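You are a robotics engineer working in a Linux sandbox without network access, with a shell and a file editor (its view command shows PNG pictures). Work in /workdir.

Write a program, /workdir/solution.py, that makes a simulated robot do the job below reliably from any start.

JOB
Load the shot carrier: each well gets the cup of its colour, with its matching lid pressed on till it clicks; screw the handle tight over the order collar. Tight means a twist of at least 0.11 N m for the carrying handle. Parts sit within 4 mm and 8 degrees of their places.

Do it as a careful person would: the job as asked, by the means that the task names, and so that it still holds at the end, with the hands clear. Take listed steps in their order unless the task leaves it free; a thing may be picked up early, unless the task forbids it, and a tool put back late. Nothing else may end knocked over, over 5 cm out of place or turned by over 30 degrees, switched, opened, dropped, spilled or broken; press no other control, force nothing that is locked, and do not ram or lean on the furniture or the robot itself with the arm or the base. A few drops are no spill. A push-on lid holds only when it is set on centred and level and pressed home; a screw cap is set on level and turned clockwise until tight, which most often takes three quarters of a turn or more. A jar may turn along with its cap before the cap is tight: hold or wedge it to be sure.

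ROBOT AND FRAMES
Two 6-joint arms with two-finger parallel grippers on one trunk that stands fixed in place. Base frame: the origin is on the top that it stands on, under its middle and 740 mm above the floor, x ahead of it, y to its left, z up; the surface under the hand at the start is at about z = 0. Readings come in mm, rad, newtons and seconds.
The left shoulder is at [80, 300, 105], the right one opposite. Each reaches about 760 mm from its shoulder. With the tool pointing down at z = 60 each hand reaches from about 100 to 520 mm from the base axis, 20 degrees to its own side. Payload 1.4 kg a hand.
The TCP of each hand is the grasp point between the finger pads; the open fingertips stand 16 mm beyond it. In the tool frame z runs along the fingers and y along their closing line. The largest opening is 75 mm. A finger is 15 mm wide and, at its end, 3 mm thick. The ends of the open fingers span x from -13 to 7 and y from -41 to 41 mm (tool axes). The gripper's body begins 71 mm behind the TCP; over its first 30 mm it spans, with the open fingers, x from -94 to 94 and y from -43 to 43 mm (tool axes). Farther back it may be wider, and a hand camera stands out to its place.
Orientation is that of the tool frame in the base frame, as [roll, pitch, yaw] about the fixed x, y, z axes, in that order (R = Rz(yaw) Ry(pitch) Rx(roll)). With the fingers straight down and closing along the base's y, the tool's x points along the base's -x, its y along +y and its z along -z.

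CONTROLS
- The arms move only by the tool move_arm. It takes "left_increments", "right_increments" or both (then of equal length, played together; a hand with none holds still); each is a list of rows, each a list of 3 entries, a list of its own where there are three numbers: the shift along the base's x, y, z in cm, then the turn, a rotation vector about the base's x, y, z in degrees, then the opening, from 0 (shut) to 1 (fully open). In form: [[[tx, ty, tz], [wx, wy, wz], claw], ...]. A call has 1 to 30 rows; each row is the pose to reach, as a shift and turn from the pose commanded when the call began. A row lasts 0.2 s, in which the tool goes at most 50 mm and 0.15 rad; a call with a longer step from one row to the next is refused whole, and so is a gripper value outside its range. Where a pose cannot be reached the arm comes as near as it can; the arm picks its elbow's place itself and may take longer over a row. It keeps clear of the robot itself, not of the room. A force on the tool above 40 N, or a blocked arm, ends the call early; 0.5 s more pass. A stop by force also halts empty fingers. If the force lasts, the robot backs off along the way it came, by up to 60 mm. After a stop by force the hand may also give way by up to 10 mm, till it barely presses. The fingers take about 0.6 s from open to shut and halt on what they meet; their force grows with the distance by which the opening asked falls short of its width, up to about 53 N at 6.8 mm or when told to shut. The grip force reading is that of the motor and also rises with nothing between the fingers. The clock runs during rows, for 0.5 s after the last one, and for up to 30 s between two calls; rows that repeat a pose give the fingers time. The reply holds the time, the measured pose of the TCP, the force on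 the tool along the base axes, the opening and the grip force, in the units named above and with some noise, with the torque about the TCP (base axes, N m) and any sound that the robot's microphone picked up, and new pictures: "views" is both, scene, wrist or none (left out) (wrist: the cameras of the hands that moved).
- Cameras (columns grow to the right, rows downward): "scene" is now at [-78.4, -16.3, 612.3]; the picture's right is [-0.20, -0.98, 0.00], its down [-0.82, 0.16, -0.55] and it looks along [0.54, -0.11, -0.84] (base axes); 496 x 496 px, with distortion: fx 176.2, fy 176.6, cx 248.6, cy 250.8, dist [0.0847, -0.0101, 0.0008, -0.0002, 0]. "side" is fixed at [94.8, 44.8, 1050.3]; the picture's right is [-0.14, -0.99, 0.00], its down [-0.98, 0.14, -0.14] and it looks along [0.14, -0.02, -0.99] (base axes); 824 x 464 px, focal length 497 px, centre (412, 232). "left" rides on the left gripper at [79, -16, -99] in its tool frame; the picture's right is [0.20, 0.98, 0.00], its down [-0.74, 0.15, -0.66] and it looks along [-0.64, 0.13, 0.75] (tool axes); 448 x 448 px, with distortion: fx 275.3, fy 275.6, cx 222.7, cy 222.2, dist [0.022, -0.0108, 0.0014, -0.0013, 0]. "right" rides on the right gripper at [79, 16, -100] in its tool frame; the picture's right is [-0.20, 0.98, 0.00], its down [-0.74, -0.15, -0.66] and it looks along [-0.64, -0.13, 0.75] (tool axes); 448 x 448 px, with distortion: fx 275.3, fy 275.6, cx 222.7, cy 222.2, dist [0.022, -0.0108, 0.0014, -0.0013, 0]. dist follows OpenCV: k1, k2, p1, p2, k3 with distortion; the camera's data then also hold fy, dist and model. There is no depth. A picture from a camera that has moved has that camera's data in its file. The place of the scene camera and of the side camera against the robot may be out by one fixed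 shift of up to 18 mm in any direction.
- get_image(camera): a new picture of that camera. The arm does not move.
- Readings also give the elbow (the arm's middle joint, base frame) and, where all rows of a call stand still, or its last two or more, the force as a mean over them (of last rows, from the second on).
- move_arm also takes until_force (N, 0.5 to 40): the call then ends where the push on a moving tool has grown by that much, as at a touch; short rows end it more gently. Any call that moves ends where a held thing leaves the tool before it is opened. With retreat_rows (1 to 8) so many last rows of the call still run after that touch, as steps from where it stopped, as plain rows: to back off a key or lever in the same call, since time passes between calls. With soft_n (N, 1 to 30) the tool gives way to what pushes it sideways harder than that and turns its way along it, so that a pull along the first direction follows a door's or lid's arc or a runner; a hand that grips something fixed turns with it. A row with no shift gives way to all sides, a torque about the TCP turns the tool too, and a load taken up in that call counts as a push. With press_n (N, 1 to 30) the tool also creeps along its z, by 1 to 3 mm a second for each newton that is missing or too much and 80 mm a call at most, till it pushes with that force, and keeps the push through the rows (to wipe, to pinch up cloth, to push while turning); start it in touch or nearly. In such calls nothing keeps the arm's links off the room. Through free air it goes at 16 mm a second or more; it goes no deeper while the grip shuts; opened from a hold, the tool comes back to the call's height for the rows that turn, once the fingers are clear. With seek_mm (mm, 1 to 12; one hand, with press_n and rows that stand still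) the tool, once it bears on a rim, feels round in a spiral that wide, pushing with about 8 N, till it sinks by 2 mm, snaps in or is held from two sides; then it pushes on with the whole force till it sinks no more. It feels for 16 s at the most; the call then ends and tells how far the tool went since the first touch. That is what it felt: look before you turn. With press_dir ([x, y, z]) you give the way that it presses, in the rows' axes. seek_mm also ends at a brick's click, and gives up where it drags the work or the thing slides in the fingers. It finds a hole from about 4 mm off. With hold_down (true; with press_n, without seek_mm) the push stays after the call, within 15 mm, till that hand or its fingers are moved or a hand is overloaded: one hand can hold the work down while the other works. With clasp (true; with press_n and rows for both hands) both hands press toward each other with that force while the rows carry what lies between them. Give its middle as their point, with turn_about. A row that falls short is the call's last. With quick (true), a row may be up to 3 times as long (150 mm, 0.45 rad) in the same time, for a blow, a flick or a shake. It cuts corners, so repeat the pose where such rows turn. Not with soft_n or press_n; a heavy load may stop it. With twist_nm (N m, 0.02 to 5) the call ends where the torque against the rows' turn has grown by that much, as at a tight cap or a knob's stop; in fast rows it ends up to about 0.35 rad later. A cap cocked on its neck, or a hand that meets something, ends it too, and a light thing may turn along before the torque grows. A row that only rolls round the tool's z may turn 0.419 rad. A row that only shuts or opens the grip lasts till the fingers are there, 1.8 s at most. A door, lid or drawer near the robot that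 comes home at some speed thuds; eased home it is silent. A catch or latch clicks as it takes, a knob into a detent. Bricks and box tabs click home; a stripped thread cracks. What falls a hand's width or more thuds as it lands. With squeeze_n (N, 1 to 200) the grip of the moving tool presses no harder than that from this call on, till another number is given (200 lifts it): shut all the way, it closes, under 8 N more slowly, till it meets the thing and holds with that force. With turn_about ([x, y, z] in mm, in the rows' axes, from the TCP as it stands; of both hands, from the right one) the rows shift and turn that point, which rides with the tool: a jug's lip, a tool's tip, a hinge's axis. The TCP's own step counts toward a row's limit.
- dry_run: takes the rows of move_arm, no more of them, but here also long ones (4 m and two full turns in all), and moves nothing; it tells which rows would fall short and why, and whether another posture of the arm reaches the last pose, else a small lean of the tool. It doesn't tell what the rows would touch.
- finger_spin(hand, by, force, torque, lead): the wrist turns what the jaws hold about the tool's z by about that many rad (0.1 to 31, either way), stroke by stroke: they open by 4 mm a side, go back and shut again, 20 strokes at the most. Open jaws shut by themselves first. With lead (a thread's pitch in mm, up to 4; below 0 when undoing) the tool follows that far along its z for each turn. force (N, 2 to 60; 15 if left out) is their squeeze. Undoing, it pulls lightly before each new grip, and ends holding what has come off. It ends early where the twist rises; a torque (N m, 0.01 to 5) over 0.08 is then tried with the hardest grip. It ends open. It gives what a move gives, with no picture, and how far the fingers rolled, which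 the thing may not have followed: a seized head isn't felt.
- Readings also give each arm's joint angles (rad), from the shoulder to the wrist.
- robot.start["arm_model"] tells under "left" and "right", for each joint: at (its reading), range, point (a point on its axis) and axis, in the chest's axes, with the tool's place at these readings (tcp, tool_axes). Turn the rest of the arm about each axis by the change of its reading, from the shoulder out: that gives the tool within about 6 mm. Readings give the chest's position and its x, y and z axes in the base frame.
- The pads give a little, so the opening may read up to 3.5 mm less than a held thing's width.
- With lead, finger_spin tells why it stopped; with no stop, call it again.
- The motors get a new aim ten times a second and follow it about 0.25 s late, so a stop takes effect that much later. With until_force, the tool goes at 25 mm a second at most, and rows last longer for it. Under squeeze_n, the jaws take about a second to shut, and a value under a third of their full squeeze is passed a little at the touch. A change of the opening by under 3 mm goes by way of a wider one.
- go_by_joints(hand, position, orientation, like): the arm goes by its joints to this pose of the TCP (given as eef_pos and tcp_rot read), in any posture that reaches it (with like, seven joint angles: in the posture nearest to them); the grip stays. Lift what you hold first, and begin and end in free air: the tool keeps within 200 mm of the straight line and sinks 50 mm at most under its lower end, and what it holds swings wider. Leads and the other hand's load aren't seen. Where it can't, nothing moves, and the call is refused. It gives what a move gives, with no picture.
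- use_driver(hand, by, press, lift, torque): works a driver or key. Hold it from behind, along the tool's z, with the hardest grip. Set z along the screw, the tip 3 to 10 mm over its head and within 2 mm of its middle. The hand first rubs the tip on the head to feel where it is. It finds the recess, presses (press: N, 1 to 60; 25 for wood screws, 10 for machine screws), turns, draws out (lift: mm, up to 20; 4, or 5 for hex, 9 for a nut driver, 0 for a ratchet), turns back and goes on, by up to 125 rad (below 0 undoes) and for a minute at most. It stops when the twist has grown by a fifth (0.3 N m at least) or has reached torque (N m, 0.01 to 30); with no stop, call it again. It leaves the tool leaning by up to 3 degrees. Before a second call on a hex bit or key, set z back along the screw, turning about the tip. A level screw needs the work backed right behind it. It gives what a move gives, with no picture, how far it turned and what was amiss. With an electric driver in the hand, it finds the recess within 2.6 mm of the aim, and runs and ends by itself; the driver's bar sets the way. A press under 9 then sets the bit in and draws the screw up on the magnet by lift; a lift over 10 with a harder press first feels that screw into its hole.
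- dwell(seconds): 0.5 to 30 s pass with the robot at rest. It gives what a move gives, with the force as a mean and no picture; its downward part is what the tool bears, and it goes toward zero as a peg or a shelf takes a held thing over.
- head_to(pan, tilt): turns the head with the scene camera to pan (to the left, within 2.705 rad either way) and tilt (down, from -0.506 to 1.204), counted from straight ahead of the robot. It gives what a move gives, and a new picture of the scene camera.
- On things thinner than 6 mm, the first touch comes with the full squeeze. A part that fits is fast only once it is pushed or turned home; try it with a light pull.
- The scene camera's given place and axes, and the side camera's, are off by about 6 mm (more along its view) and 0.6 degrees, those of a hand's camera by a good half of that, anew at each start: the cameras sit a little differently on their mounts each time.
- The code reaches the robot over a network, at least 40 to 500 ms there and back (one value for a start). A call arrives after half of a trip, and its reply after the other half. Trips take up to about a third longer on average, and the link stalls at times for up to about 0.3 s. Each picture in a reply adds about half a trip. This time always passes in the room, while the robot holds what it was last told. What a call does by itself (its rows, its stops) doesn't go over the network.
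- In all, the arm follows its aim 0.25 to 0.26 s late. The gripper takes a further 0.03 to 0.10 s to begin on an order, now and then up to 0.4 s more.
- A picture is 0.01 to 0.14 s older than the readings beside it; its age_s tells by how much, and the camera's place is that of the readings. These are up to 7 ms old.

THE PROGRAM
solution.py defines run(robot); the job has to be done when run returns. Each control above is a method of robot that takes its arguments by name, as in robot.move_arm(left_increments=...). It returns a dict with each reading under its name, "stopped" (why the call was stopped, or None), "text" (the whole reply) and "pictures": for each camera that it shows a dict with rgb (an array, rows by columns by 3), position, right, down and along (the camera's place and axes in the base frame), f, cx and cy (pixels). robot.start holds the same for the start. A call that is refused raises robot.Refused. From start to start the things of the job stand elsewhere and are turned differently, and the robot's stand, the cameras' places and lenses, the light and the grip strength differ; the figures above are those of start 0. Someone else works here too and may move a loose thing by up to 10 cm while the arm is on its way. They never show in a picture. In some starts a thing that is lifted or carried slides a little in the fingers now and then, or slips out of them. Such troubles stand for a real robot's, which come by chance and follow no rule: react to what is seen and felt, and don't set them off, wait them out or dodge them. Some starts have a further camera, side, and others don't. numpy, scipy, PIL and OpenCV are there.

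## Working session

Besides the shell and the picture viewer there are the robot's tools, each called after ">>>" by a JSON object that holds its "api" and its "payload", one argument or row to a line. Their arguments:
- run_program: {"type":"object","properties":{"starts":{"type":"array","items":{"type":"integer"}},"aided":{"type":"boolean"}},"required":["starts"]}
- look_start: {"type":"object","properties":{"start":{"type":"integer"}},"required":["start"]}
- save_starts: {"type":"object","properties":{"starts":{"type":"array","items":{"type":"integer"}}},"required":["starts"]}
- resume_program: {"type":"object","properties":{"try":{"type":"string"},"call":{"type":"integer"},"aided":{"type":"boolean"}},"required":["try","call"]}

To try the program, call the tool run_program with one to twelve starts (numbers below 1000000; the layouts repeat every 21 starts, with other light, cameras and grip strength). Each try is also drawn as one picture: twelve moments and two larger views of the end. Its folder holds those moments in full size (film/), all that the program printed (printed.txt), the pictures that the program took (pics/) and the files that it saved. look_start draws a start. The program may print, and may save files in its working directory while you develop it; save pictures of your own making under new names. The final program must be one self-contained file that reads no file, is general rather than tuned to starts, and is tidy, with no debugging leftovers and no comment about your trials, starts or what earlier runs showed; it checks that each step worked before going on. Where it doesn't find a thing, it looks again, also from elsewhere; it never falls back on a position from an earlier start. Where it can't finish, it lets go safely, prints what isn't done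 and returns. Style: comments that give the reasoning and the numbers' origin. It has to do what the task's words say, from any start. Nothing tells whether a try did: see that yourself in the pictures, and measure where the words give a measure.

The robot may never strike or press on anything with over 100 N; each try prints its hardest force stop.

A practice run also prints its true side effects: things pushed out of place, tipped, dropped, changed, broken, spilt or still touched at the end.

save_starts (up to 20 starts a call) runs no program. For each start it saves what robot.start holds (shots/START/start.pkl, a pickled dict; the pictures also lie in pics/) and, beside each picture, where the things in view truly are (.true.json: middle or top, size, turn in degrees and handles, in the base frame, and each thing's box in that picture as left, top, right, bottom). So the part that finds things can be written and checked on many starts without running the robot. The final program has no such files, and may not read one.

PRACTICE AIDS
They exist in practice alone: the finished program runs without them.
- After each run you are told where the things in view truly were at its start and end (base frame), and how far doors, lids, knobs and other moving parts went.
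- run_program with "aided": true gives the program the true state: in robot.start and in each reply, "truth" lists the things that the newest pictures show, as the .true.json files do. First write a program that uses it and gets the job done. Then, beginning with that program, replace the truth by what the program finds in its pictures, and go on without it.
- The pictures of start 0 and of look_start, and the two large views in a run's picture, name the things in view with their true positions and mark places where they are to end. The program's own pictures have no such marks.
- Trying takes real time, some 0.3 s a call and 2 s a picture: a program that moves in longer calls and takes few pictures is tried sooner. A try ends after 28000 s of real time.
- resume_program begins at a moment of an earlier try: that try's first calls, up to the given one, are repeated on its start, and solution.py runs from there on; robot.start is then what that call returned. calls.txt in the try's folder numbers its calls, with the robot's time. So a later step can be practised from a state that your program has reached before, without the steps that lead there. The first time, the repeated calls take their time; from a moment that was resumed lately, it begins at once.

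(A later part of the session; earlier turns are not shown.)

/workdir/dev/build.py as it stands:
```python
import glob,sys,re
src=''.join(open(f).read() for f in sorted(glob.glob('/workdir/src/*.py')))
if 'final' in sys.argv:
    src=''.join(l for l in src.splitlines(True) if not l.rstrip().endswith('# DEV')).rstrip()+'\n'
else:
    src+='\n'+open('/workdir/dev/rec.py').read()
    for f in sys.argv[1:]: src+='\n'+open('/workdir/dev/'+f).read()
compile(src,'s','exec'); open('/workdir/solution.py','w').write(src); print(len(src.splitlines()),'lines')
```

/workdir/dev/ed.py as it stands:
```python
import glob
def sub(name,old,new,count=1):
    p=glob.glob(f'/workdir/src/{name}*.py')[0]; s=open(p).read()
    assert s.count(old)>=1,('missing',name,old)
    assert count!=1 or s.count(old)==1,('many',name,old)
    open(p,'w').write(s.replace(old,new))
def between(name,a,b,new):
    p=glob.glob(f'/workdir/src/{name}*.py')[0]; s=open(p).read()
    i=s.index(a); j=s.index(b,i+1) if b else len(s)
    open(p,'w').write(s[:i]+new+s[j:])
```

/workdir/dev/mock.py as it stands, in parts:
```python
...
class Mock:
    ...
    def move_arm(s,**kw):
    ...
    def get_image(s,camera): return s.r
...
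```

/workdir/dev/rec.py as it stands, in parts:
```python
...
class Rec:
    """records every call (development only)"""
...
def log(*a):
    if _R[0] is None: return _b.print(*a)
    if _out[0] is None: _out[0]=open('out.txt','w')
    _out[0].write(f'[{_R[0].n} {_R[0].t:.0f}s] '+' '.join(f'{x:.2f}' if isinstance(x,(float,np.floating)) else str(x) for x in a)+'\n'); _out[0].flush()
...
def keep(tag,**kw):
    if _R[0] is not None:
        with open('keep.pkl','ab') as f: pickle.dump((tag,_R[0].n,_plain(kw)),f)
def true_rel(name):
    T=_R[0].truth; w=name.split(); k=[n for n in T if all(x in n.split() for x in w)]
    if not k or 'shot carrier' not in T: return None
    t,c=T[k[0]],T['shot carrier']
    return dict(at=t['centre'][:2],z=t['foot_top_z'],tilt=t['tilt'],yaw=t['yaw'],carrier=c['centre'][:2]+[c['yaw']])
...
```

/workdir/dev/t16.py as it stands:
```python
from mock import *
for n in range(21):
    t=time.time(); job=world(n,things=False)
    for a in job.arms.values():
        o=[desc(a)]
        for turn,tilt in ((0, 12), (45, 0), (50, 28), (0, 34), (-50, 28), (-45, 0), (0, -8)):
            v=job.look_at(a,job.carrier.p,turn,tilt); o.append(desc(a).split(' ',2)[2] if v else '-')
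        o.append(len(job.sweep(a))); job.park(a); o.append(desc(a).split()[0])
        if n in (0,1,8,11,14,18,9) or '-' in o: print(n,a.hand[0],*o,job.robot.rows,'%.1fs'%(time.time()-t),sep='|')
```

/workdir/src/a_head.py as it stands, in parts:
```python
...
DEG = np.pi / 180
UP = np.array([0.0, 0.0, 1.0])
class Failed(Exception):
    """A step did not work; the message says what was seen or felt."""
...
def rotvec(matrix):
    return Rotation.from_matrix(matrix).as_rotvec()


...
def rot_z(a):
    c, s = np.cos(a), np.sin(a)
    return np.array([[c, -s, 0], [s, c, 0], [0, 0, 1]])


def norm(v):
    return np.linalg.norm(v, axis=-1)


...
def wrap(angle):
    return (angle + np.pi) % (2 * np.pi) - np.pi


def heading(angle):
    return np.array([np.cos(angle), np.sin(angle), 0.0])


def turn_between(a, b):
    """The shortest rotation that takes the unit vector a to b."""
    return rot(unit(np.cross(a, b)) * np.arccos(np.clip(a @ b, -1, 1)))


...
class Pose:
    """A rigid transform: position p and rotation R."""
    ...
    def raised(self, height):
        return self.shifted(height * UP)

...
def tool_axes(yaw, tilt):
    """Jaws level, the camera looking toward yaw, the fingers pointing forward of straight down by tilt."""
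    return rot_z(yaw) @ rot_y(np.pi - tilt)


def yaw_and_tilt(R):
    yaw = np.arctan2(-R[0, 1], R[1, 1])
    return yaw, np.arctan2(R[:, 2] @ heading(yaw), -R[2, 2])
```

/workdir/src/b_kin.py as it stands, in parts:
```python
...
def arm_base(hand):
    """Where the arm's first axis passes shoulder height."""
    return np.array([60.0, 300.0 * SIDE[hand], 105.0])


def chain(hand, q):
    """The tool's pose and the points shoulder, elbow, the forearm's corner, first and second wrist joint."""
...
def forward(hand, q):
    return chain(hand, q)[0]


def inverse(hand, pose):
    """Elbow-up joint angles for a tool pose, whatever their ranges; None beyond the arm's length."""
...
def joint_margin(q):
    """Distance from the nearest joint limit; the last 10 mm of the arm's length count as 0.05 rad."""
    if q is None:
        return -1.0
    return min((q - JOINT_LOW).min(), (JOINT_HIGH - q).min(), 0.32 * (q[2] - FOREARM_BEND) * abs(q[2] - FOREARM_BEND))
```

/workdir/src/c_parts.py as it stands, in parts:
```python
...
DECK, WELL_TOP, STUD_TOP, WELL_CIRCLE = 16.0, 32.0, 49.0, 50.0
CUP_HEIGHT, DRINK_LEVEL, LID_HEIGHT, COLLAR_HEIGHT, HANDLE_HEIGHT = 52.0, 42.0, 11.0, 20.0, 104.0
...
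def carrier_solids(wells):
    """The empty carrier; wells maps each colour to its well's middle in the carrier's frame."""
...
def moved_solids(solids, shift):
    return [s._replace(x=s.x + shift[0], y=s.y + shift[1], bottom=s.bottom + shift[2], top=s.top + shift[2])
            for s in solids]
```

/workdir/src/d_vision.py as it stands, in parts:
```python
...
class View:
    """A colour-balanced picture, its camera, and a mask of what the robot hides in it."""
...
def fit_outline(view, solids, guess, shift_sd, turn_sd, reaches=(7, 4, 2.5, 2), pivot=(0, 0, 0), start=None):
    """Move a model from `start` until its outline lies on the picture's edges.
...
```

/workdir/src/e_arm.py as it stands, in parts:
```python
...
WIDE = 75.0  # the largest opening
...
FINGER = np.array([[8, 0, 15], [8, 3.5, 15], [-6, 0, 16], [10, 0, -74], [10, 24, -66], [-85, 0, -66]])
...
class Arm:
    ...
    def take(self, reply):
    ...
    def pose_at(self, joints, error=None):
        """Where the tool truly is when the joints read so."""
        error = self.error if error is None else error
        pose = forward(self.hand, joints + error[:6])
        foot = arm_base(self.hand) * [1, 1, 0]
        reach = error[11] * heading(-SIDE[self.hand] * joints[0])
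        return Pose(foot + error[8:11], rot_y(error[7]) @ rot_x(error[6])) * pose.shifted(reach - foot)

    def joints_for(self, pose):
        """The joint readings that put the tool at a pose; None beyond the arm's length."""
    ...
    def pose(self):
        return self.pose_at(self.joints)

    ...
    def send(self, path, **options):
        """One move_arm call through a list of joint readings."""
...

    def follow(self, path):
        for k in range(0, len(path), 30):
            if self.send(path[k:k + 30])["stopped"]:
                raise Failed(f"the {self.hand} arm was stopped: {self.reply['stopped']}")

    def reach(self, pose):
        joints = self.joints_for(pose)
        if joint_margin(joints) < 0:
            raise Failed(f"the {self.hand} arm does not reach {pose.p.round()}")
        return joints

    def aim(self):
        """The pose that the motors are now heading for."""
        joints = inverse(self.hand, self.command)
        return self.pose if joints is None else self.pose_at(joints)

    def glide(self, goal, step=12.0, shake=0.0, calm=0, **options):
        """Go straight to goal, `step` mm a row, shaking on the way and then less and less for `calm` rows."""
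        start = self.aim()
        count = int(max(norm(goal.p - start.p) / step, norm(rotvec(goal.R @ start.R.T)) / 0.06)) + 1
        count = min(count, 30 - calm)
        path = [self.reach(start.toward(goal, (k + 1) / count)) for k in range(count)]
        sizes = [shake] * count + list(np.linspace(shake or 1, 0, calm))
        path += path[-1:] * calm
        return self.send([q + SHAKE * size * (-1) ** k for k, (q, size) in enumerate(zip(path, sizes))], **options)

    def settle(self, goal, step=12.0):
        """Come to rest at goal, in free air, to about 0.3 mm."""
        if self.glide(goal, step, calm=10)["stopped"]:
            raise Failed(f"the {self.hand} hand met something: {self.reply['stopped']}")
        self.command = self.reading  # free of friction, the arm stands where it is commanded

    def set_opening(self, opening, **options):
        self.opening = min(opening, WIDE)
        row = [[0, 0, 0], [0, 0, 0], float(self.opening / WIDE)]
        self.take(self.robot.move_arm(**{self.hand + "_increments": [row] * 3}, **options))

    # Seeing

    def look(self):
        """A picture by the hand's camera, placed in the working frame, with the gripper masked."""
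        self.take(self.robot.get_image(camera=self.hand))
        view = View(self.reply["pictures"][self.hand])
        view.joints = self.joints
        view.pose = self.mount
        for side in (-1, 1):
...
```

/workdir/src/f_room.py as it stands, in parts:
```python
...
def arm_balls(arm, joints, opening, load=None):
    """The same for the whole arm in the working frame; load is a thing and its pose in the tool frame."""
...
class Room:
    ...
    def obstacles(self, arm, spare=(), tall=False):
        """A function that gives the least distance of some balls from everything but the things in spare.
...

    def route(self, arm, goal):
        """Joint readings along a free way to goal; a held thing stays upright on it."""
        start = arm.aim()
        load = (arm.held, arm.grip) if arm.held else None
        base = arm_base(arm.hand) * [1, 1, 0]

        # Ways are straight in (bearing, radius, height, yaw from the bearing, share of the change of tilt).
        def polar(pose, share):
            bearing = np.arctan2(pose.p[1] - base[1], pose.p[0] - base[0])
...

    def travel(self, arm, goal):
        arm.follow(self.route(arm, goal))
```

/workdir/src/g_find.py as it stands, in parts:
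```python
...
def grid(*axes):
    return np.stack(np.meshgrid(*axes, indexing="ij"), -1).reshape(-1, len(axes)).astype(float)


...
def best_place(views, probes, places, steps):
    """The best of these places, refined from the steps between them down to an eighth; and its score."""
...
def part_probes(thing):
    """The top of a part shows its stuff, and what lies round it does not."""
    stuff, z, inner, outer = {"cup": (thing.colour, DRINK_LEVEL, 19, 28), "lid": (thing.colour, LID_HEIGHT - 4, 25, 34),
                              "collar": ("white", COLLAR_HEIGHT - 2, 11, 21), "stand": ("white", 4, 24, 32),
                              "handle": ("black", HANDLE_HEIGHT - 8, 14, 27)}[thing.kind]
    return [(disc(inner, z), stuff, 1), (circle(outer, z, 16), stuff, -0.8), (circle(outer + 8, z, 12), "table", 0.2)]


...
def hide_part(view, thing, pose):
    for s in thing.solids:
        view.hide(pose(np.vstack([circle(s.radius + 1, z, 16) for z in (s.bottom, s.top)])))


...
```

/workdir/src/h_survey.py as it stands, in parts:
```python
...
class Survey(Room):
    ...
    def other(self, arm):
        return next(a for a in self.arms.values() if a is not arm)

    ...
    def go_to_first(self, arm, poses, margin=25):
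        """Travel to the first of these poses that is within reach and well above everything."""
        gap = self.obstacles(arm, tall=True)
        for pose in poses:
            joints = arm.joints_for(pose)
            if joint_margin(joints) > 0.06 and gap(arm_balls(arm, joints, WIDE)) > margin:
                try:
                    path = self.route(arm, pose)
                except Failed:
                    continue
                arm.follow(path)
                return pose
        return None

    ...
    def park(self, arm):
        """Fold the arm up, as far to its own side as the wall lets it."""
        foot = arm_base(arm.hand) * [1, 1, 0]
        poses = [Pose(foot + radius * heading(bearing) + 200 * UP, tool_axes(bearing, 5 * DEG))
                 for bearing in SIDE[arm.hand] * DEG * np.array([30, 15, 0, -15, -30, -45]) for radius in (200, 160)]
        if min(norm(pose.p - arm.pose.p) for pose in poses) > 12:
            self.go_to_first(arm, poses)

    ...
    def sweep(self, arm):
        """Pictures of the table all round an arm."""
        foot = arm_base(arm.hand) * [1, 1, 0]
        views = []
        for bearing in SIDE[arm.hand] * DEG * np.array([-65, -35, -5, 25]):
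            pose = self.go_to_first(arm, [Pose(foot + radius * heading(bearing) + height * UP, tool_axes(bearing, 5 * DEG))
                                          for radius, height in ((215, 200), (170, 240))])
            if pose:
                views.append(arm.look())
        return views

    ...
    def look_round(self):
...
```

```bash
cd /workdir/dev && python3 - <<'E'
from mock import *
for z in (10,50,100,130,160,180,200,230):
    o=[]
    for r in (110,140,170,200,240,280,330,380,430,480,530,580):
        ok=[t for t in range(-40,80,2) if joint_margin(inverse('left',Pose([60+r,300,z],tool_axes(0,t*DEG))))>0.06]
        o.append(f'{r}:{ok[0]}..{ok[-1]}' if ok else f'{r}:-')
    print(z,*o)
for r in (140,170,200,240): 
    q=inverse('left',Pose([60+r,300,165],tool_axes(0,12*DEG))); print(r,q,chain('left',q)[1][:,[0,2]].round().tolist())
E
```

```text
10 110:-40..38 140:-40..46 170:-40..46 200:-40..48 240:-36..52 280:-30..58 330:-22..70 380:-14..78 430:-6..78 480:6..78 530:18..78 580:30..78
50 110:-40..42 140:-40..48 170:-40..56 200:-34..60 240:-28..62 280:-22..66 330:-16..74 380:-8..78 430:-2..78 480:10..78 530:22..78 580:32..78
100 110:-22..50 140:-22..54 170:-22..62 200:-20..68 240:-16..74 280:-12..76 330:-8..78 380:-2..78 430:6..78 480:16..78 530:26..78 580:36..78
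130 110:-4..54 140:-8..60 170:-10..66 200:-10..72 240:-8..78 280:-6..78 330:-2..78 380:4..78 430:10..78 480:20..78 530:30..78 580:40..78
160 110:12..54 140:4..64 170:2..70 200:0..76 240:0..78 280:2..78 330:4..78 380:8..78 430:14..78 480:24..78 530:34..78 580:44..78
180 110:20..54 140:12..68 170:8..72 200:6..78 240:4..78 280:6..78 330:8..78 380:12..78 430:18..78 480:26..78 530:36..78 580:46..78
200 110:26..54 140:20..68 170:14..76 200:12..78 240:10..78 280:10..78 330:12..78 380:16..78 430:20..78 480:30..78 530:40..78 580:48..78
230 110:36..54 140:28..68 170:24..78 200:20..78 240:18..78 280:18..78 330:18..78 380:22..78 430:26..78 480:34..78 530:44..78 580:52..78
140 [-0.   -0.51  2.02  1.42  1.57 -0.  ] [[80.0, 105.0], [-48.0, 336.0], [-52.0, 396.0], [193.0, 409.0], [208.0, 337.0]]
170 [-0.   -0.4   1.96  1.36  1.57 -0.  ] [[80.0, 105.0], [-22.0, 349.0], [-22.0, 409.0], [223.0, 409.0], [238.0, 337.0]]
200 [-0.   -0.28  1.89  1.32  1.57 -0.  ] [[80.0, 105.0], [6.0, 358.0], [8.0, 418.0], [253.0, 409.0], [268.0, 337.0]]
240 [-0.   -0.13  1.78  1.29  1.57 -0.  ] [[80.0, 105.0], [45.0, 367.0], [49.0, 426.0], [293.0, 409.0], [308.0, 337.0]]
```

```bash
cd /workdir/dev && python3 - <<'E'
from ed import *
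between('f_','    def route','    def travel','''    def route(self, arm, goal, effort=4):
        """Joint readings along a free way to goal; with more effort, narrower ways will do."""
        load = (arm.held, arm.grip) if arm.held else None
        may_lean = not (arm.held and arm.held.kind == "cup")
        foot = arm_base(arm.hand) * [1, 1, 0]

        # Ways are straight in (bearing, radius, height, yaw from the bearing, tilt).
        def polar(pose):
            (x, y, z), (yaw, tilt) = pose.p - foot, yaw_and_tilt(pose.R)
            return np.array([np.arctan2(y, x), np.hypot(x, y), z, wrap(yaw - np.arctan2(y, x)), tilt])

        def joints_at(point):
            bearing, radius, height, yaw, tilt = point
            return arm.joints_for(Pose(foot + radius * heading(bearing) + height * UP, tool_axes(bearing + yaw, tilt)))

        ends = np.array([polar(arm.aim()), polar(goal)])
        scale = np.array([max(*ends[:, 1], 300), 1, 1, 300, 300])

        def spread(corners, step, ease=False):
            lengths = np.r_[0, np.cumsum(norm(np.diff(corners, axis=0) * scale))]
            shares = np.linspace(0, 1, int(lengths[-1] / step) + 4)
            if ease:
                shares = (1 - np.cos(np.pi * shares)) / 2
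            return np.array([np.interp(shares * lengths[-1], lengths, c) for c in np.transpose(corners)]).T

        def leaned(point):
            while may_lean and joint_margin(joints_at(point)) < 0.06 and point[4] < 65 * DEG:
                point = point + [0, 0, 0, 0, 4 * DEG]
            return point

        def detours(count):
            for height in (0, 100, 125, 150, 175, 200):
                for farthest in (900, 500, 440, 380, 300):
                    yield [leaned(np.array([p[0], min(p[1], farthest), max(height, p[2]), p[3], p[4]])) for p in ends]
            for _ in range(count):
                vias = ends + self.random.normal(size=(2, 5)) * [0.15, 70, 0, 0.4, 0]
                vias[:, 2] = np.maximum(ends[:, 2], self.random.uniform(80, 220, 2))
                lifts = ends + self.random.uniform(0, 50, (2, 1)) * [0, 0, 1, 0, 0]
                yield [leaned(point) for point in (lifts[0], *vias, lifts[1])]

        def is_free(corners, gap, margin, at_ends):
            points = spread(corners, 18)[1:-1]
            for point in points[self.random.permutation(len(points))]:
                joints = joints_at(point)
                # The ends may lie close to things, so the gap need only grow on the way from them.
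                needed = min(margin, *(at_ends - 2 + margin / 50 * norm((ends - point)[:, :2] * scale[:2])))
                if joint_margin(joints) < 0.005 or gap(arm_balls(arm, joints, arm.width, load)) < needed:
                    return False
            return True

        for tall, margin, count in ((True, 22, 0), (False, 35, 40), (False, 20, 200), (False, 8, 400))[:effort]:
            tests = [(gap, margin, np.array([gap(arm_balls(arm, q, arm.width, load)) for q in (arm.joints, arm.reach(goal))]))
                     for gap in [self.obstacles(arm, tall=t) for t in {tall, False}]]
            for vias in detours(count):
                corners = [ends[0], *vias, ends[1]]
                if all(is_free(corners, *test) for test in tests):
                    path = [joints_at(point) for point in spread(corners, 16 if load else 22, ease=True)[1:]]
                    if all(joints is not None for joints in path):
                        return path
        raise Failed(f"no free way for the {arm.hand} arm to {goal.p.round()}")

''')
between('e_','    def follow','    def reach(self','''    def follow(self, path):
        """Go through any number of joint readings, with rows put in where a step is too long for one."""
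        rows = [self.aimed_joints()]
        for joints in path:
            step = forward(self.hand, rows[-1]).inverse() * forward(self.hand, joints)
            rows += list(np.linspace(rows[-1], joints, int(max(norm(step.p) / 40, norm(rotvec(step.R)) / 0.12)) + 2)[1:])
        for part in np.array_split(rows[1:], (len(rows) + 28) // 30):
            if self.send(part)["stopped"]:
                raise Failed(f"the {self.hand} arm was stopped: {self.reply['stopped']}")

''')
between('e_','    def aim(self','    def glide','''    def aimed_joints(self):
        joints = inverse(self.hand, self.command)
        return self.joints if joints is None else joints

    def aim(self):
        """The pose that the motors are now heading for."""
        return self.pose_at(self.aimed_joints())

''')
sub('h_','path = self.route(arm, pose)','path = self.route(arm, pose, effort=3)')
sub('h_','200 * UP, tool_axes(bearing, 5 * DEG)','170 * UP, tool_axes(bearing, 15 * DEG)')
sub('h_','height * UP, tool_axes(bearing, 5 * DEG))\n                                          for radius, height in ((215, 200), (170, 240))','180 * UP, tool_axes(bearing, tilt * DEG))\n                                          for radius, tilt in ((215, 10), (215, 17), (160, 20))')
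E
python3 t16.py
```

```text
0|l|b30 r200 z170 y0 t15|z150 y-2 t20|z150 y51 t24|z150 y58 t28|z150 y-2 t34|z150 y-64 t36|z150 y-56 t32|z150 y-2 t24|4|b30|270|0.3s
0|r|b-30 r200 z170 y-0 t15|z150 y3 t12|z150 y50 t8|z150 y64 t28|z150 y3 t34|z150 y-61 t28|z150 y-47 t8|z150 y3 t8|4|b-30|499|0.5s
1|l|b30 r200 z170 y0 t15|z150 y-2 t20|z150 y51 t24|z150 y59 t28|z150 y-3 t34|z150 y-61 t28|z150 y-54 t24|z150 y-2 t16|4|b30|264|0.3s
1|r|b15 r200 z170 y0 t15|z150 y2 t12|z150 y52 t16|z150 y62 t28|z150 y3 t34|z150 y-60 t28|z150 y-49 t16|z150 y2 t16|2|b15|464|0.4s
7|l|b30 r200 z170 y0 t15|z150 y-5 t12|z150 y44 t0|z150 y71 t28|-|z150 y-74 t28|z150 y-50 t0|z150 y-4 t0|4|b30|255|0.3s
8|l|b30 r200 z170 y-0 t15|z150 y-2 t12|z150 y47 t8|z150 y60 t28|z150 y-3 t34|z150 y-63 t28|z150 y-52 t16|z150 y-2 t8|4|b30|267|0.3s
8|r|b-30 r200 z170 y0 t15|z150 y2 t28|z150 y40 t32|z150 y46 t36|z150 y2 t34|z150 y-61 t36|z150 y-53 t32|z150 y2 t24|4|b-30|504|0.5s
9|l|b30 r200 z170 y-0 t15|z150 y-4 t12|z150 y44 t0|z150 y47 t28|-|z150 y-70 t28|z150 y-49 t0|z150 y-4 t0|4|b30|246|0.3s
9|r|b-30 r200 z170 y-0 t15|z150 y3 t12|z150 y50 t8|z150 y65 t28|z190 y5 t34|z150 y-24 t28|z150 y-32 t8|z150 y3 t8|4|b-30|465|0.5s
11|l|b30 r200 z170 y0 t15|z150 y-2 t20|z150 y51 t24|z150 y58 t28|z150 y-2 t34|z150 y-65 t36|z150 y-57 t32|z150 y-2 t24|4|b30|276|0.3s
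11|r|b-30 r200 z170 y0 t15|z150 y3 t12|z150 y48 t0|z150 y67 t28|z190 y7 t34|z150 y-64 t28|z150 y-44 t0|z150 y3 t0|4|b-30|508|0.5s
14|l|b30 r200 z170 y-0 t15|z150 y-2 t20|z150 y51 t24|z150 y58 t28|z150 y-3 t34|z150 y-61 t28|z150 y-54 t24|z150 y-2 t16|4|b30|266|0.3s
14|r|b-30 r200 z170 y0 t15|z150 y2 t20|z150 y54 t24|z150 y61 t28|z150 y3 t34|z150 y-58 t28|z150 y-51 t24|z150 y2 t16|4|b-30|497|0.5s
17|r|b-30 r200 z170 y0 t15|z150 y5 t12|z150 y49 t-0|z150 y73 t28|-|z150 y-71 t28|z150 y-44 t0|z150 y4 t0|4|b-30|485|0.5s
18|l|b30 r200 z170 y0 t15|z150 y-3 t12|z150 y47 t8|z150 y63 t28|z190 y-6 t34|z150 y-66 t28|z150 y-51 t8|z150 y-3 t8|4|b30|260|0.3s
18|r|b-30 r200 z170 y0 t15|z150 y2 t28|z150 y43 t40|z150 y45 t36|z150 y2 t34|z150 y-67 t44|z150 y-57 t40|z150 y2 t32|4|b-30|503|0.5s
```

```bash
cd /workdir/dev && python3 build.py
```

```text
1068 lines
```

>>> {"api": "run_program", "payload": {
  "starts": [0,1],
  "aided": true
}}

```text
start 0: the program ran to its end; ended at 22 s after 9 calls; force stops 0; side effects: none; picture: runs/009_start0/film.png
truly, at the start (base frame, mm): shot carrier middle [400.0, -102.0, 25.0], turned -70.0 degrees; green shot cup middle [301.0, 46.0, 26.0], turned 18.0 degrees; yellow shot cup middle [203.0, 221.0, 26.0], turned -10.0 degrees; red shot cup middle [218.0, -145.0, 26.0], turned 55.0 degrees; order collar middle [402.0, -263.0, 10.0], turned -35.0 degrees; green shot lid middle [426.0, -465.0, 6.0], turned -27.0 degrees; yellow shot lid middle [207.0, 45.0, 6.0], turned -46.0 degrees; red shot lid middle [588.0, -286.0, 6.0], turned 3.0 degrees; carrying handle middle [248.0, -291.0, 52.0], turned 93.0 degrees; blue shot cup middle [420.0, 230.0, 26.0], turned -90.0 degrees; blue shot lid middle [400.0, -330.0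, 6.0], turned -90.0 degrees; leaflet middle [644.0, 41.0, 133.0], turned -91.0 degrees
truly, at the end (base frame, mm): shot carrier middle [400.0, -102.0, 25.0], turned -70.0 degrees; green shot cup middle [301.0, 46.0, 26.0], turned 18.0 degrees; yellow shot cup middle [203.0, 221.0, 26.0], turned -10.0 degrees; red shot cup middle [218.0, -145.0, 26.0], turned 55.0 degrees; order collar middle [402.0, -263.0, 10.0], turned -35.0 degrees; green shot lid middle [426.0, -465.0, 6.0], turned -27.0 degrees; yellow shot lid middle [207.0, 45.0, 6.0], turned -46.0 degrees; red shot lid middle [588.0, -286.0, 6.0], turned 3.0 degrees; carrying handle middle [248.0, -291.0, 52.0], turned 93.0 degrees; blue shot lid middle [400.0, -330.0, 6.0], turned -90.0 degrees; leaflet middle [644.0, 41.0, 133.0], turned -91.0 degrees; blue shot cup middle [420.0, 230.0, 26.0], turned -90.0 degrees
CRASH KeyError('left_eef_pos')

start 1: the program ran to its end; ended at 20 s after 8 calls; force stops 0; side effects: none; picture: runs/009_start1/film.png
truly, at the start (base frame, mm): shot carrier middle [415.0, -53.0, 25.0], turned -169.0 degrees; green shot cup middle [600.0, 57.0, 26.0], turned -107.0 degrees; yellow shot cup middle [767.0, 37.0, 26.0], turned -104.0 degrees; red shot cup middle [511.0, -194.0, 26.0], turned -122.0 degrees; order collar middle [309.0, -210.0, 10.0], turned 114.0 degrees; green shot lid middle [255.0, 5.0, 6.0], turned -146.0 degrees; yellow shot lid middle [276.0, 154.0, 6.0], turned -166.0 degrees; red shot lid middle [76.0, -123.0, 6.0], turned -44.0 degrees; carrying handle middle [87.0, -160.0, 52.0], turned 127.0 degrees; leaflet middle [444.0, -357.0, 133.0], turned -180.0 degrees; blue shot lid middle [170.0, -100.0, 6.0], turned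 180.0 degrees; blue shot cup middle [730.0, -120.0, 26.0], turned 180.0 degrees
truly, at the end (base frame, mm): shot carrier middle [415.0, -53.0, 25.0], turned -169.0 degrees; green shot cup middle [600.0, 57.0, 26.0], turned -107.0 degrees; yellow shot cup middle [767.0, 37.0, 26.0], turned -104.0 degrees; red shot cup middle [511.0, -194.0, 26.0], turned -122.0 degrees; order collar middle [309.0, -210.0, 10.0], turned 114.0 degrees; green shot lid middle [255.0, 5.0, 6.0], turned -146.0 degrees; yellow shot lid middle [276.0, 154.0, 6.0], turned -166.0 degrees; red shot lid middle [76.0, -123.0, 6.0], turned -44.0 degrees; carrying handle middle [87.0, -160.0, 52.0], turned 127.0 degrees; blue shot lid middle [170.0, -100.0, 6.0], turned 180.0 degrees; leaflet middle [444.0, -357.0, 133.0], turned -180.0 degrees; blue shot cup middle [730.0, -120.0, 26.0], turned 180.0 degrees
CRASH KeyError('left_eef_pos')
```

```bash
cd /workdir/runs && cat 009_start*/out.txt
```

```text
[9 21s] Traceback (most recent call last):
  File "solution.py", line 1067, in run
    try: _run(robot)
         ~~~~^^^^^^^
  File "solution.py", line 1020, in run
    job.look_round()
    ~~~~~~~~~~~~~~^^
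  File "solution.py", line 1009, in look_round
    views += self.calibrate(arm) + self.sweep(arm)
             ~~~~~~~~~~~~~~^^^^^
  File "solution.py", line 936, in calibrate
    view = self.look_at(arm, self.carrier.p, turn, tilt)
  File "solution.py", line 929, in look_at
    return arm.look()
           ~~~~~~~~^^
  File "solution.py", line 541, in look
    self.take(self.robot.get_image(camera=self.hand))
    ~~~~~~~~~^^^^^^^^^^^^^^^^^^^^^^^^^^^^^^^^^^^^^^^^
  File "solution.py", line 451, in take
    self.reading = Pose(reply[self.hand + "_eef_pos"],
                        ~~~~~^^^^^^^^^^^^^^^^^^^^^^^^
KeyError: 'left_eef_pos'

[8 20s] Traceback (most recent call last):
  File "solution.py", line 1067, in run
    try: _run(robot)
         ~~~~^^^^^^^
  File "solution.py", line 1020, in run
    job.look_round()
    ~~~~~~~~~~~~~~^^
  File "solution.py", line 1009, in look_round
    views += self.calibrate(arm) + self.sweep(arm)
             ~~~~~~~~~~~~~~^^^^^
  File "solution.py", line 936, in calibrate
    view = self.look_at(arm, self.carrier.p, turn, tilt)
  File "solution.py", line 929, in look_at
    return arm.look()
           ~~~~~~~~^^
  File "solution.py", line 541, in look
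    self.take(self.robot.get_image(camera=self.hand))
    ~~~~~~~~~^^^^^^^^^^^^^^^^^^^^^^^^^^^^^^^^^^^^^^^^
  File "solution.py", line 451, in take
    self.reading = Pose(reply[self.hand + "_eef_pos"],
                        ~~~~~^^^^^^^^^^^^^^^^^^^^^^^^
KeyError: 'left_eef_pos'
```

```bash
cd /workdir/dev && python3 - <<'E'
from ed import *
between('e_','    def set_opening','    # Seeing','''    def stay(self, rows=1, **options):
        row = [[0, 0, 0], [0, 0, 0], float(self.opening / WIDE)]
        self.take(self.robot.move_arm(**{self.hand + "_increments": [row] * rows}, **options))
        return self.reply

    def set_opening(self, opening, **options):
        self.opening = min(opening, WIDE)
        self.stay(3, **options)

''')
sub('e_','''        self.take(self.robot.get_image(camera=self.hand))
        view = View(self.reply["pictures"][self.hand])''','''        view = View(self.stay(views="wrist")["pictures"][self.hand])''')
E
python3 build.py
```

```text
1071 lines
```

>>> {"api": "run_program", "payload": {
  "starts": [0,1],
  "aided": true
}}

```text
start 0: the program ran to its end; ended at 149 s after 66 calls; force stops 0; side effects: none; picture: runs/010_start0/film.png
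truly, at the start (base frame, mm): shot carrier middle [400.0, -102.0, 25.0], turned -70.0 degrees; green shot cup middle [301.0, 46.0, 26.0], turned 18.0 degrees; yellow shot cup middle [203.0, 221.0, 26.0], turned -10.0 degrees; red shot cup middle [218.0, -145.0, 26.0], turned 55.0 degrees; order collar middle [402.0, -263.0, 10.0], turned -35.0 degrees; green shot lid middle [426.0, -465.0, 6.0], turned -27.0 degrees; yellow shot lid middle [207.0, 45.0, 6.0], turned -46.0 degrees; red shot lid middle [588.0, -286.0, 6.0], turned 3.0 degrees; carrying handle middle [248.0, -291.0, 52.0], turned 93.0 degrees; blue shot cup middle [420.0, 230.0, 26.0], turned -90.0 degrees; blue shot lid middle [400.0, -330.0, 6.0], turned -90.0 degrees; leaflet middle [644.0, 41.0, 133.0], turned -91.0 degrees
truly, at the end (base frame, mm): shot carrier middle [400.0, -102.0, 25.0], turned -70.0 degrees; green shot cup middle [301.0, 46.0, 26.0], turned 18.0 degrees; yellow shot cup middle [203.0, 221.0, 26.0], turned -10.0 degrees; red shot cup middle [218.0, -145.0, 26.0], turned 55.0 degrees; order collar middle [402.0, -263.0, 10.0], turned -35.0 degrees; green shot lid middle [426.0, -465.0, 6.0], turned -27.0 degrees; yellow shot lid middle [207.0, 45.0, 6.0], turned -46.0 degrees; red shot lid middle [588.0, -286.0, 6.0], turned 3.0 degrees; carrying handle middle [248.0, -291.0, 52.0], turned 93.0 degrees; blue shot lid middle [400.0, -330.0, 6.0], turned -90.0 degrees; blue shot cup middle [420.0, 230.0, 26.0], turned -90.0 degrees

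start 1: the program ran to its end; ended at 146 s after 61 calls; force stops 0; side effects: none; picture: runs/010_start1/film.png
truly, at the start (base frame, mm): shot carrier middle [415.0, -53.0, 25.0], turned -169.0 degrees; green shot cup middle [600.0, 57.0, 26.0], turned -107.0 degrees; yellow shot cup middle [767.0, 37.0, 26.0], turned -104.0 degrees; red shot cup middle [511.0, -194.0, 26.0], turned -122.0 degrees; order collar middle [309.0, -210.0, 10.0], turned 114.0 degrees; green shot lid middle [255.0, 5.0, 6.0], turned -146.0 degrees; yellow shot lid middle [276.0, 154.0, 6.0], turned -166.0 degrees; red shot lid middle [76.0, -123.0, 6.0], turned -44.0 degrees; carrying handle middle [87.0, -160.0, 52.0], turned 127.0 degrees; leaflet middle [444.0, -357.0, 133.0], turned -180.0 degrees; blue shot lid middle [170.0, -100.0, 6.0], turned 180.0 degrees; blue shot cup middle [730.0, -120.0, 26.0], turned 180.0 degrees
truly, at the end (base frame, mm): shot carrier middle [415.0, -53.0, 25.0], turned -169.0 degrees; green shot cup middle [600.0, 57.0, 26.0], turned -107.0 degrees; yellow shot cup middle [767.0, 37.0, 26.0], turned -104.0 degrees; red shot cup middle [511.0, -194.0, 26.0], turned -122.0 degrees; order collar middle [309.0, -210.0, 10.0], turned 114.0 degrees; green shot lid middle [255.0, 5.0, 6.0], turned -146.0 degrees; yellow shot lid middle [276.0, 154.0, 6.0], turned -166.0 degrees; red shot lid middle [76.0, -123.0, 6.0], turned -44.0 degrees; carrying handle middle [87.0, -160.0, 52.0], turned 127.0 degrees; blue shot lid middle [170.0, -100.0, 6.0], turned 180.0 degrees; leaflet middle [444.0, -357.0, 133.0], turned -180.0 degrees
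```

```bash
cd /workdir/runs && cat 010_start*/out.txt
```

```text
[9 22s] calibration view left 0 12 0.91 493 [ -8.9 -27.1  20.4]
[12 30s] calibration view left 45 0 0.92 533 [-3.2 -3.2 -1.5]
[15 35s] calibration view left 50 28 0.92 505 [-0.  -0.8  0.4]
[18 43s] calibration view left 0 34 0.95 484 [-2.6  4.  -7.4]
[21 51s] calibration view left -50 28 0.95 545 [ 2.6 -1.   0.3]
[24 56s] calibration view left -45 0 0.95 551 [ 1.2 -1.1  0.1]
[27 64s] calibration view left 0 -8 0.93 520 [-0.3  1.2 -0.7]
[27 64s] calibrated left [1.1 0.7 1.1 1.4 1.1 1.9 1.7] [-0.09  0.16 -0.32  2.2   0.53 -0.09  0.42  0.54  1.4  -0.43 -0.72 -0.91  0.38 -0.22  0.67]
[39 89s] calibration view right 0 12 0.94 540 [-13.9 -10.1  -3.9]
[42 96s] calibration view right 45 0 0.91 533 [-0.1  1.4 -0.2]
[45 102s] calibration view right 50 28 0.92 492 [-0.3  0.2 -0.7]
[48 110s] calibration view right 0 34 0.95 493 [ 0.8 -0.8 -0.2]
[51 118s] calibration view right -50 28 0.93 498 [-0.  -0.2 -0. ]
[54 124s] calibration view right -45 0 0.93 552 [ 0.1 -1.  -0.3]
[57 132s] calibration view right 0 -8 0.92 549 [-0.6  0.  -0.1]
[57 132s] calibrated right [0.8 0.9 0.6 1.  0.8 1.  1.3] [ 0.12  0.2  -0.1  -1.15 -0.31  0.23 -0.39 -0.52 -0.13 -0.4   0.27 -0.15 -0.84  0.35  0.14]
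[66 148s] found stand [ 494. -224.    0.] 1.08
[66 148s] found yellow lid [216.  40.   0.] 1.07
[66 148s] found handle [ 260. -296.    0.] 1.05
[66 148s] found collar [ 412. -267.    0.] 1.04
[66 148s] found blue lid [ 411. -335.    0.] 1.01
[66 148s] found green cup [311.  42.   0.] 0.93
[66 148s] found red cup [ 230. -150.    0.] 0.92
[66 148s] found red lid [ 602. -289.    0.] 0.91
[66 148s] found green lid [ 438. -472.    0.] 0.90
[66 148s] found yellow cup [211. 215.   0.] 0.82
[66 148s] found blue cup [427. 227.   0.] 0.74
[66 148s] not found {}
[8 21s] calibration view left 0 12 0.89 513 [-1.8 -7.2 -3.9]
[11 29s] calibration view left 45 0 0.84 467 [1.9 2.6 1.9]
[14 34s] calibration view left 50 28 0.85 456 [-0.   0.9  1. ]
[17 43s] calibration view left 0 34 0.92 460 [ 1.7 -0.5  1.9]
[20 51s] calibration view left -50 28 0.95 475 [-1.9  0.8  1.1]
[23 57s] calibration view left -45 0 0.94 508 [-0.   0.3  0.2]
[26 65s] calibration view left 0 -8 0.91 540 [ 0.5 -1.1 -0.1]
[26 65s] calibrated left [1.  0.9 1.3 1.7 1.5 0.6 0.9] [-0.03  0.16 -0.07 -0.8  -0.15  0.35  0.69 -0.46 -0.35  0.87  0.59 -0.22  0.41  1.11 -0.04]
[38 91s] calibration view right 0 12 0.91 534 [ 2.7 -6.2 11.1]
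[41 98s] calibration view right 45 0 0.88 513 [ 2.9 -1.9 -1.3]
[44 105s] calibration view right 50 28 0.88 479 [-0.6  0.4 -2.3]
[47 113s] calibration view right 0 34 0.88 468 [-3.2 -0.7 -3.7]
[50 121s] calibration view right -50 28 0.89 479 [0.6 1.8 1. ]
[53 128s] calibration view right -45 0 0.95 553 [-1.8  2.6  0.5]
[56 136s] calibration view right 0 -8 0.92 527 [-0.3 -1.   0.3]
[56 136s] calibrated right [1.4 1.2 1.2 1.6 1.  1.7 1.8] [-0.13  0.06  0.02  1.09 -0.62  0.3  -1.12 -0.18  0.83  0.47 -0.29  0.15 -0.03  0.91 -0.26]
[61 146s] found green lid [259.  21.   0.] 1.15
[61 146s] found blue lid [170. -85.   0.] 1.09
[61 146s] found stand [ 283. -166.    0.] 1.03
[61 146s] found collar [ 312. -193.    0.] 1.03
[61 146s] found red lid [  77. -107.    0.] 1.01
[61 146s] found yellow lid [280. 167.   0.] 1.01
[61 146s] found green cup [601.  71.   0.] 0.76
[61 146s] found handle [ 156. -192.    0.] 0.73
[61 146s] found red cup [ 513. -178.    0.] 0.72
[61 146s] found blue cup [ 729. -105.    0.] 0.67
[61 146s] found yellow cup [762.  49.   0.] 0.66
[61 146s] not found {}
```

```bash
cd /workdir && cat > src/i_job.py <<'E'
# ---------------------------------------------------------------------------- picking and placing

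# How each kind is held: the height on its axis that comes to (x, z) of the tool frame, and the squeeze.
# A cup hangs by its rim with the fingertips still above the well's ring; the collar is taken by its upper half.
Hold = namedtuple("Hold", "height x z squeeze")
HOLDS = {"cup": Hold(51, -6, -8, 18), "lid": Hold(6, -0.5, 10, 30), "collar": Hold(14, -1, 8, 25),
         "handle": Hold(96, -3, 2, 50)}
Plan = namedtuple("Plan", "cost arm tilt yaw opening seat_yaw")
HOVER = 40.0


def hold_pose(thing, foot, yaw, tilt):
    """The tool's pose that holds a thing standing at foot, with the fingertips at least 1.5 mm above that."""
    hold, axes = HOLDS[thing.kind], tool_axes(yaw, tilt)
    pose = Pose(foot + hold.height * UP - axes @ [hold.x, 0, hold.z], axes)
    return pose.raised(max(0, foot[2] + 1.5 - pose(FINGER[:3])[:, 2].min()))


class Job(Survey):
    def stances(self, arm, thing, foot, tilt, openings, lift):
        """(cost, yaw, opening) of each way to hold a thing at foot, and `lift` above it."""
        gap = self.obstacles(arm, [thing])
        for turn in range(-120, 121, 10):
            yaw = self.bearing(arm, foot) + turn * DEG
            pose = hold_pose(thing, foot, yaw, tilt)
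            joints = arm.joints_for(pose)
            margin = min(joint_margin(joints), joint_margin(arm.joints_for(pose.raised(lift))))
            for opening in openings if margin > 0.025 else ():
                clear = gap(arm_balls(arm, joints, opening))
                if clear > 1:
                    cost = (turn / 45) ** 2 + 60 / min(clear, 20) + 0.3 / min(margin, 0.15)
                    yield cost + 0.3 * (openings[0] - opening), yaw, opening

    def choose(self, thing, seat, lift):
        """The best arm and stance to take a thing and to set it down at seat, or None."""
        openings = [min(WIDE, 2 * thing.radius + spare) for spare in (24, 11)]
        plans = []
        for arm, tilt in itertools.product(self.arms.values(), np.arange(0, 56, 5) * DEG):
            take = min(self.stances(arm, thing, thing.place, tilt, openings, HOVER), default=None)
            put = take and min(self.stances(arm, thing, seat, tilt, [2 * thing.radius + 5], lift), default=None)
            if put:
                plans.append(Plan(take[0] + put[0] + (tilt / DEG - 15) ** 2 / 80, arm, tilt, *take[1:], put[1]))
        return min(plans, key=lambda plan: plan.cost, default=None)

    def locate(self, view, thing, span):
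        """A thing's foot, if the view shows it within about `span` of where it was."""
        places = thing.place * [1, 1, 0] + grid(*[np.arange(-span, span + 1, 3)] * 2, [0])
        rough, score = best_place([view], part_probes(thing), places, (3, 3, 0))
        starts = [Pose(thing.place), Pose(rough)]
        fit = max((fit_outline(view, thing.solids, Pose(thing.place), (span, span, 2), 0, start=s) for s in starts),
                  key=lambda fit: fit.share)
        log("locate", thing.name, score, fit.share, fit.count, (fit.pose.p - thing.place).round(1), fit.pose.p.round(1), true_rel(thing.name))  # DEV
        keep("locate", view=view, solids=thing.solids, pose=fit.pose, name=thing.name)  # DEV
        return fit.pose.p if fit.share > 0.45 and score > 0.3 else None

    def pick(self, thing, plan):
        arm = plan.arm
        self.park(self.other(arm))
        self.travel(arm, hold_pose(thing, thing.place, plan.yaw, plan.tilt).raised(HOVER))
        arm.opening = plan.opening
        for height, span in ((HOVER, 12), (18, 3), (0, 3)):
            arm.settle(hold_pose(thing, thing.place, plan.yaw, plan.tilt).raised(height))
            place = self.locate(arm.look(), thing, span)
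            if place is None:
                arm.glide(arm.aim().raised(HOVER - height))
                return False
            thing.place = place
        goal = hold_pose(thing, thing.place, plan.yaw, plan.tilt)
        log("grasp miss", (goal.p - arm.pose.p).round(2))  # DEV
        if norm(goal.p - arm.pose.p) > 0.8:
            arm.settle(goal)
        arm.grip = arm.pose.inverse() * Pose(thing.place, rot_z(plan.yaw))
        arm.grip.p[1] = 0
        arm.set_opening(0, squeeze_n=HOLDS[thing.kind].squeeze)
        arm.held = thing
        log("gripped", arm.width, arm.reply[arm.hand + "_grip_force"])  # DEV
        arm.glide(goal.raised(HOVER), step=8)
        self.measure_grip(arm, arm.look())
        return True

    def measure_grip(self, arm, view):
        """See how the held thing sits between the fingers, and mask it in the view."""
        thing, in_tool = arm.held, copy.copy(view)
        in_tool.pose = arm.mount
        fit = fit_outline(in_tool, thing.solids, arm.grip, (2, 0.5, 2), np.array([1, 3, 1]) * DEG,
                          pivot=HOLDS[thing.kind].height * UP)
        log("grip", thing.name, arm.width, fit.share, fit.count, (fit.pose.p - arm.grip.p).round(1), (rotvec(fit.pose.R @ arm.grip.R.T) / DEG).round(1), true_rel(thing.name))  # DEV
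        keep("grip", view=in_tool, solids=thing.solids, pose=fit.pose, name=thing.name, guess=arm.grip)  # DEV
        if fit.share > 0.5:
            arm.grip = fit.pose
        hide_part(view, thing, arm.pose * arm.grip)

    def loaded_solids(self):
        return carrier_solids(self.wells) + [s for t in self.things.values() if t.seat is not None
                                             for s in moved_solids(t.solids, t.seat)]

    def measure_carrier(self, view):
        fit = fit_outline(view, self.loaded_solids(), self.carrier, (4, 4, 2), np.array([0.4, 0.4, 3]) * DEG)
        log("carrier", fit.share, fit.count, (fit.pose.p - self.carrier.p).round(1), (rotvec(fit.pose.R @ self.carrier.R.T) / DEG).round(1))  # DEV
        keep("carrier", view=view, solids=self.loaded_solids(), pose=fit.pose, name="carrier")  # DEV
        self.carrier = Pose(fit.pose.p * [1, 1, 0], turn_between(fit.pose.R[:, 2], UP) @ fit.pose.R)
        return fit.pose

    def line_up(self, arm, seat, yaw, heights):
        """Bring the held thing upright over a seat of the carrier; returns the tool's pose that seats it."""
        carrier = self.carrier
        for k, height in enumerate(heights + heights[-1:] * 2):
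            goal = Pose(carrier(seat), rot_z(yaw)) * arm.grip.inverse()
            miss = goal(arm.grip.p) - arm.pose(arm.grip.p)
            log("line up", height, miss.round(1))  # DEV
            if k == 0:
                self.travel(arm, goal.raised(height))
            elif k >= len(heights) and norm(miss[:2]) < 0.6:
                break
            arm.settle(goal.raised(height))
            view = arm.look()
            self.measure_grip(arm, view)
            carrier = self.measure_carrier(view)
        return goal

    def lower(self, arm, goal, height):
        """Shake the held thing down toward `height` above its seat; returns how high it stays."""
        arm.glide(goal.raised(height), step=1.5, shake=0.7, calm=6)
        log("lowered to", height, (arm.pose.p - goal.p).round(1), arm.reply[arm.hand + "_force"], true_rel(arm.held.name))  # DEV
        return arm.pose.p[2] - goal.p[2]

    def let_go(self, arm, lift):
        thing = arm.held
        arm.set_opening(arm.width + 7)
        arm.held = None
        arm.glide(arm.aim().raised(lift), step=5)
        arm.opening = WIDE
        log("let go", thing.name, true_rel(thing.name))  # DEV

    def load(self, name, seat, entry):
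        thing = self.things[name]
        for _ in range(3):
            plan = self.choose(thing, self.carrier(seat), entry + 25)
            log("plan", name, plan.cost, plan.arm.hand, plan.tilt / DEG, plan.yaw / DEG, plan.opening, plan.seat_yaw / DEG)  # DEV
            if self.pick(thing, plan):
                break
            thing.place = np.r_[true_rel(name)["at"], 0] + self.carrier.p - np.r_[true_rel(name)["carrier"][:2], 0]  # DEV
        arm = plan.arm
        goal = self.line_up(arm, seat, plan.seat_yaw, [entry + 20, entry + 4])
        if thing.kind == "lid":
            for height in (2, -3, -8, -14, -20, -27):
                self.lower(arm, goal, height)
                if "click" in arm.reply["text"]:
                    break
            arm.glide(goal)
        elif self.lower(arm, goal, entry - 8) < entry - 3:
            self.lower(arm, goal, -2)
        if thing.kind == "handle":
            keep("handle", job=self, goal=goal, hand=arm.hand)  # DEV
            return
        self.let_go(arm, entry + 22)
        thing.seat, thing.place = seat, self.carrier(seat)
        arm.settle(arm.aim())
        self.measure_carrier(arm.look())


E
cat > src/z_run.py <<'E'
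def run(robot):
    robot = Rec(robot)  # DEV
    job = Job(robot)
    job.look_round()
    job.load("collar", DECK * UP, STUD_TOP - DECK)
    for colour, well in job.wells.items():
        job.load(colour + " cup", well, WELL_TOP - DECK)
    for colour, well in job.wells.items():
        job.load(colour + " lid", well + 43 * UP, 9)
    job.load("handle", (DECK + COLLAR_HEIGHT) * UP, 13)
E
cd dev && python3 build.py
```

```text
1238 lines
```

>>> {"api": "run_program", "payload": {
  "starts": [3],
  "aided": true
}}

```text
start 3: the program ran to its end; ended at 205 s after 84 calls; force stops 0; side effects: shot collar is still touched; picture: runs/011_start3/film.png
truly, at the start (base frame, mm): shot carrier middle [286.0, -36.0, 25.0], turned -88.0 degrees; green shot cup middle [149.0, -158.0, 26.0], turned 46.0 degrees; yellow shot cup middle [348.0, 106.0, 26.0], turned -14.0 degrees; red shot cup middle [184.0, 196.0, 26.0], turned -65.0 degrees; order collar middle [480.0, -283.0, 10.0], turned 122.0 degrees; green shot lid middle [423.0, -110.0, 6.0], turned 126.0 degrees; yellow shot lid middle [203.0, 106.0, 6.0], turned -135.0 degrees; red shot lid middle [300.0, -191.0, 6.0], turned -25.0 degrees; carrying handle middle [129.0, 9.0, 52.0], turned 97.0 degrees; blue shot cup middle [370.0, 280.0, 26.0], turned -90.0 degrees; blue shot lid middle [350.0, -280.0, 6.0], turned -90.0 degrees; leaflet middle [598.0, 15.0, 133.0], turned -93.0 degrees
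truly, at the end (base frame, mm): shot carrier middle [286.0, -36.0, 25.0], turned -88.0 degrees; green shot cup middle [149.0, -158.0, 26.0], turned 46.0 degrees; yellow shot cup middle [348.0, 106.0, 26.0], turned -14.0 degrees; red shot cup middle [184.0, 196.0, 26.0], turned -65.0 degrees; order collar middle [479.0, -282.0, 45.0], turned 122.0 degrees; green shot lid middle [423.0, -110.0, 6.0], turned 126.0 degrees; yellow shot lid middle [203.0, 106.0, 6.0], turned -135.0 degrees; red shot lid middle [300.0, -191.0, 6.0], turned -25.0 degrees; carrying handle middle [129.0, 9.0, 52.0], turned 97.0 degrees; blue shot lid middle [350.0, -280.0, 6.0], turned -90.0 degrees; blue shot cup middle [370.0, 280.0, 26.0], turned -90.0 degrees; leaflet middle [598.0, 15.0, 133.0], turned -93.0 degrees
CRASH Failed('no free way for the right arm to [288. -35.  90.]')
```

```bash
cd /workdir/runs && tail -n +28 011_start*/out.txt | sed "s/'//g; s/\.0\b//g; s/carrier: .*//"
```

```text
[65 159s] not found {}
[65 159s] plan collar 26.97 right 25.00 2.12 51.00 39.09
[68 171s] locate collar 0.96 0.96 64 [-2.2  3.2  2.5] [ 479.1 -281.1    2.5] {at: [480, -283], z: [0, 20], tilt: 0, yaw: 122, 
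[70 175s] locate collar 0.75 0.79 52 [-1.6 -0.3  0.5] [ 477.5 -281.5    3. ] {at: [480, -283], z: [0, 20], tilt: 0, yaw: 122, 
[72 180s] locate collar 0.26 0.58 38 [ 0.5 -0.7 -1. ] [ 478.  -282.2    2. ] {at: [480, -283], z: [0, 20], tilt: 0, yaw: 122, 
[73 181s] plan collar 27.02 right 25.00 12.82 51.00 39.09
[76 187s] locate collar 0.99 0.97 65 [-7.1 -3.7  2.7] [ 479.1 -282.7    2.7] {at: [480, -283], z: [0, 20], tilt: 0, yaw: 122, 
[78 192s] locate collar 0.63 0.82 54 [ 0.7  0.5 -1. ] [ 479.8 -282.2    1.6] {at: [480, -283], z: [0, 20], tilt: 0, yaw: 122, 
[80 196s] locate collar 0.38 0.64 42 [-1.9  1.   0.5] [ 477.9 -281.2    2.2] {at: [480, -283], z: [0, 20], tilt: 0, yaw: 122, 
[80 196s] grasp miss [-2.09  1.05 -2.47]
[82 202s] gripped 26.10 22.20
[84 205s] grip collar 26.10 0.60 29 [-0.7  0.4  1.3] [-0.3 -1.8  0.2] {at: [479, -282], z: [35, 56], tilt: 1, yaw: 122, 
[84 205s] line up 53.00 [-186.8  249.   -21.3]
[84 205s] Traceback (most recent call last):
  File "solution.py", line 1237, in run
    try: _run(robot)
         ~~~~^^^^^^^
  File "solution.py", line 1185, in run
    job.load("collar", DECK * UP, STUD_TOP - DECK)
    ~~~~~~~~^^^^^^^^^^^^^^^^^^^^^^^^^^^^^^^^^^^^^^
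  File "solution.py", line 1163, in load
    goal = self.line_up(arm, seat, plan.seat_yaw, [entry + 20, entry + 4])
  File "solution.py", line 1131, in line_up
    self.travel(arm, goal.raised(height))
    ~~~~~~~~~~~^^^^^^^^^^^^^^^^^^^^^^^^^^
  File "solution.py", line 747, in travel
    arm.follow(self.route(arm, goal))
               ~~~~~~~~~~^^^^^^^^^^^
  File "solution.py", line 744, in route
    raise Failed(f"no free way for the {arm.hand} arm to {goal.p.round()}")
<run_path>.Failed: no free way for the right arm to [288. -35.  90.]
```

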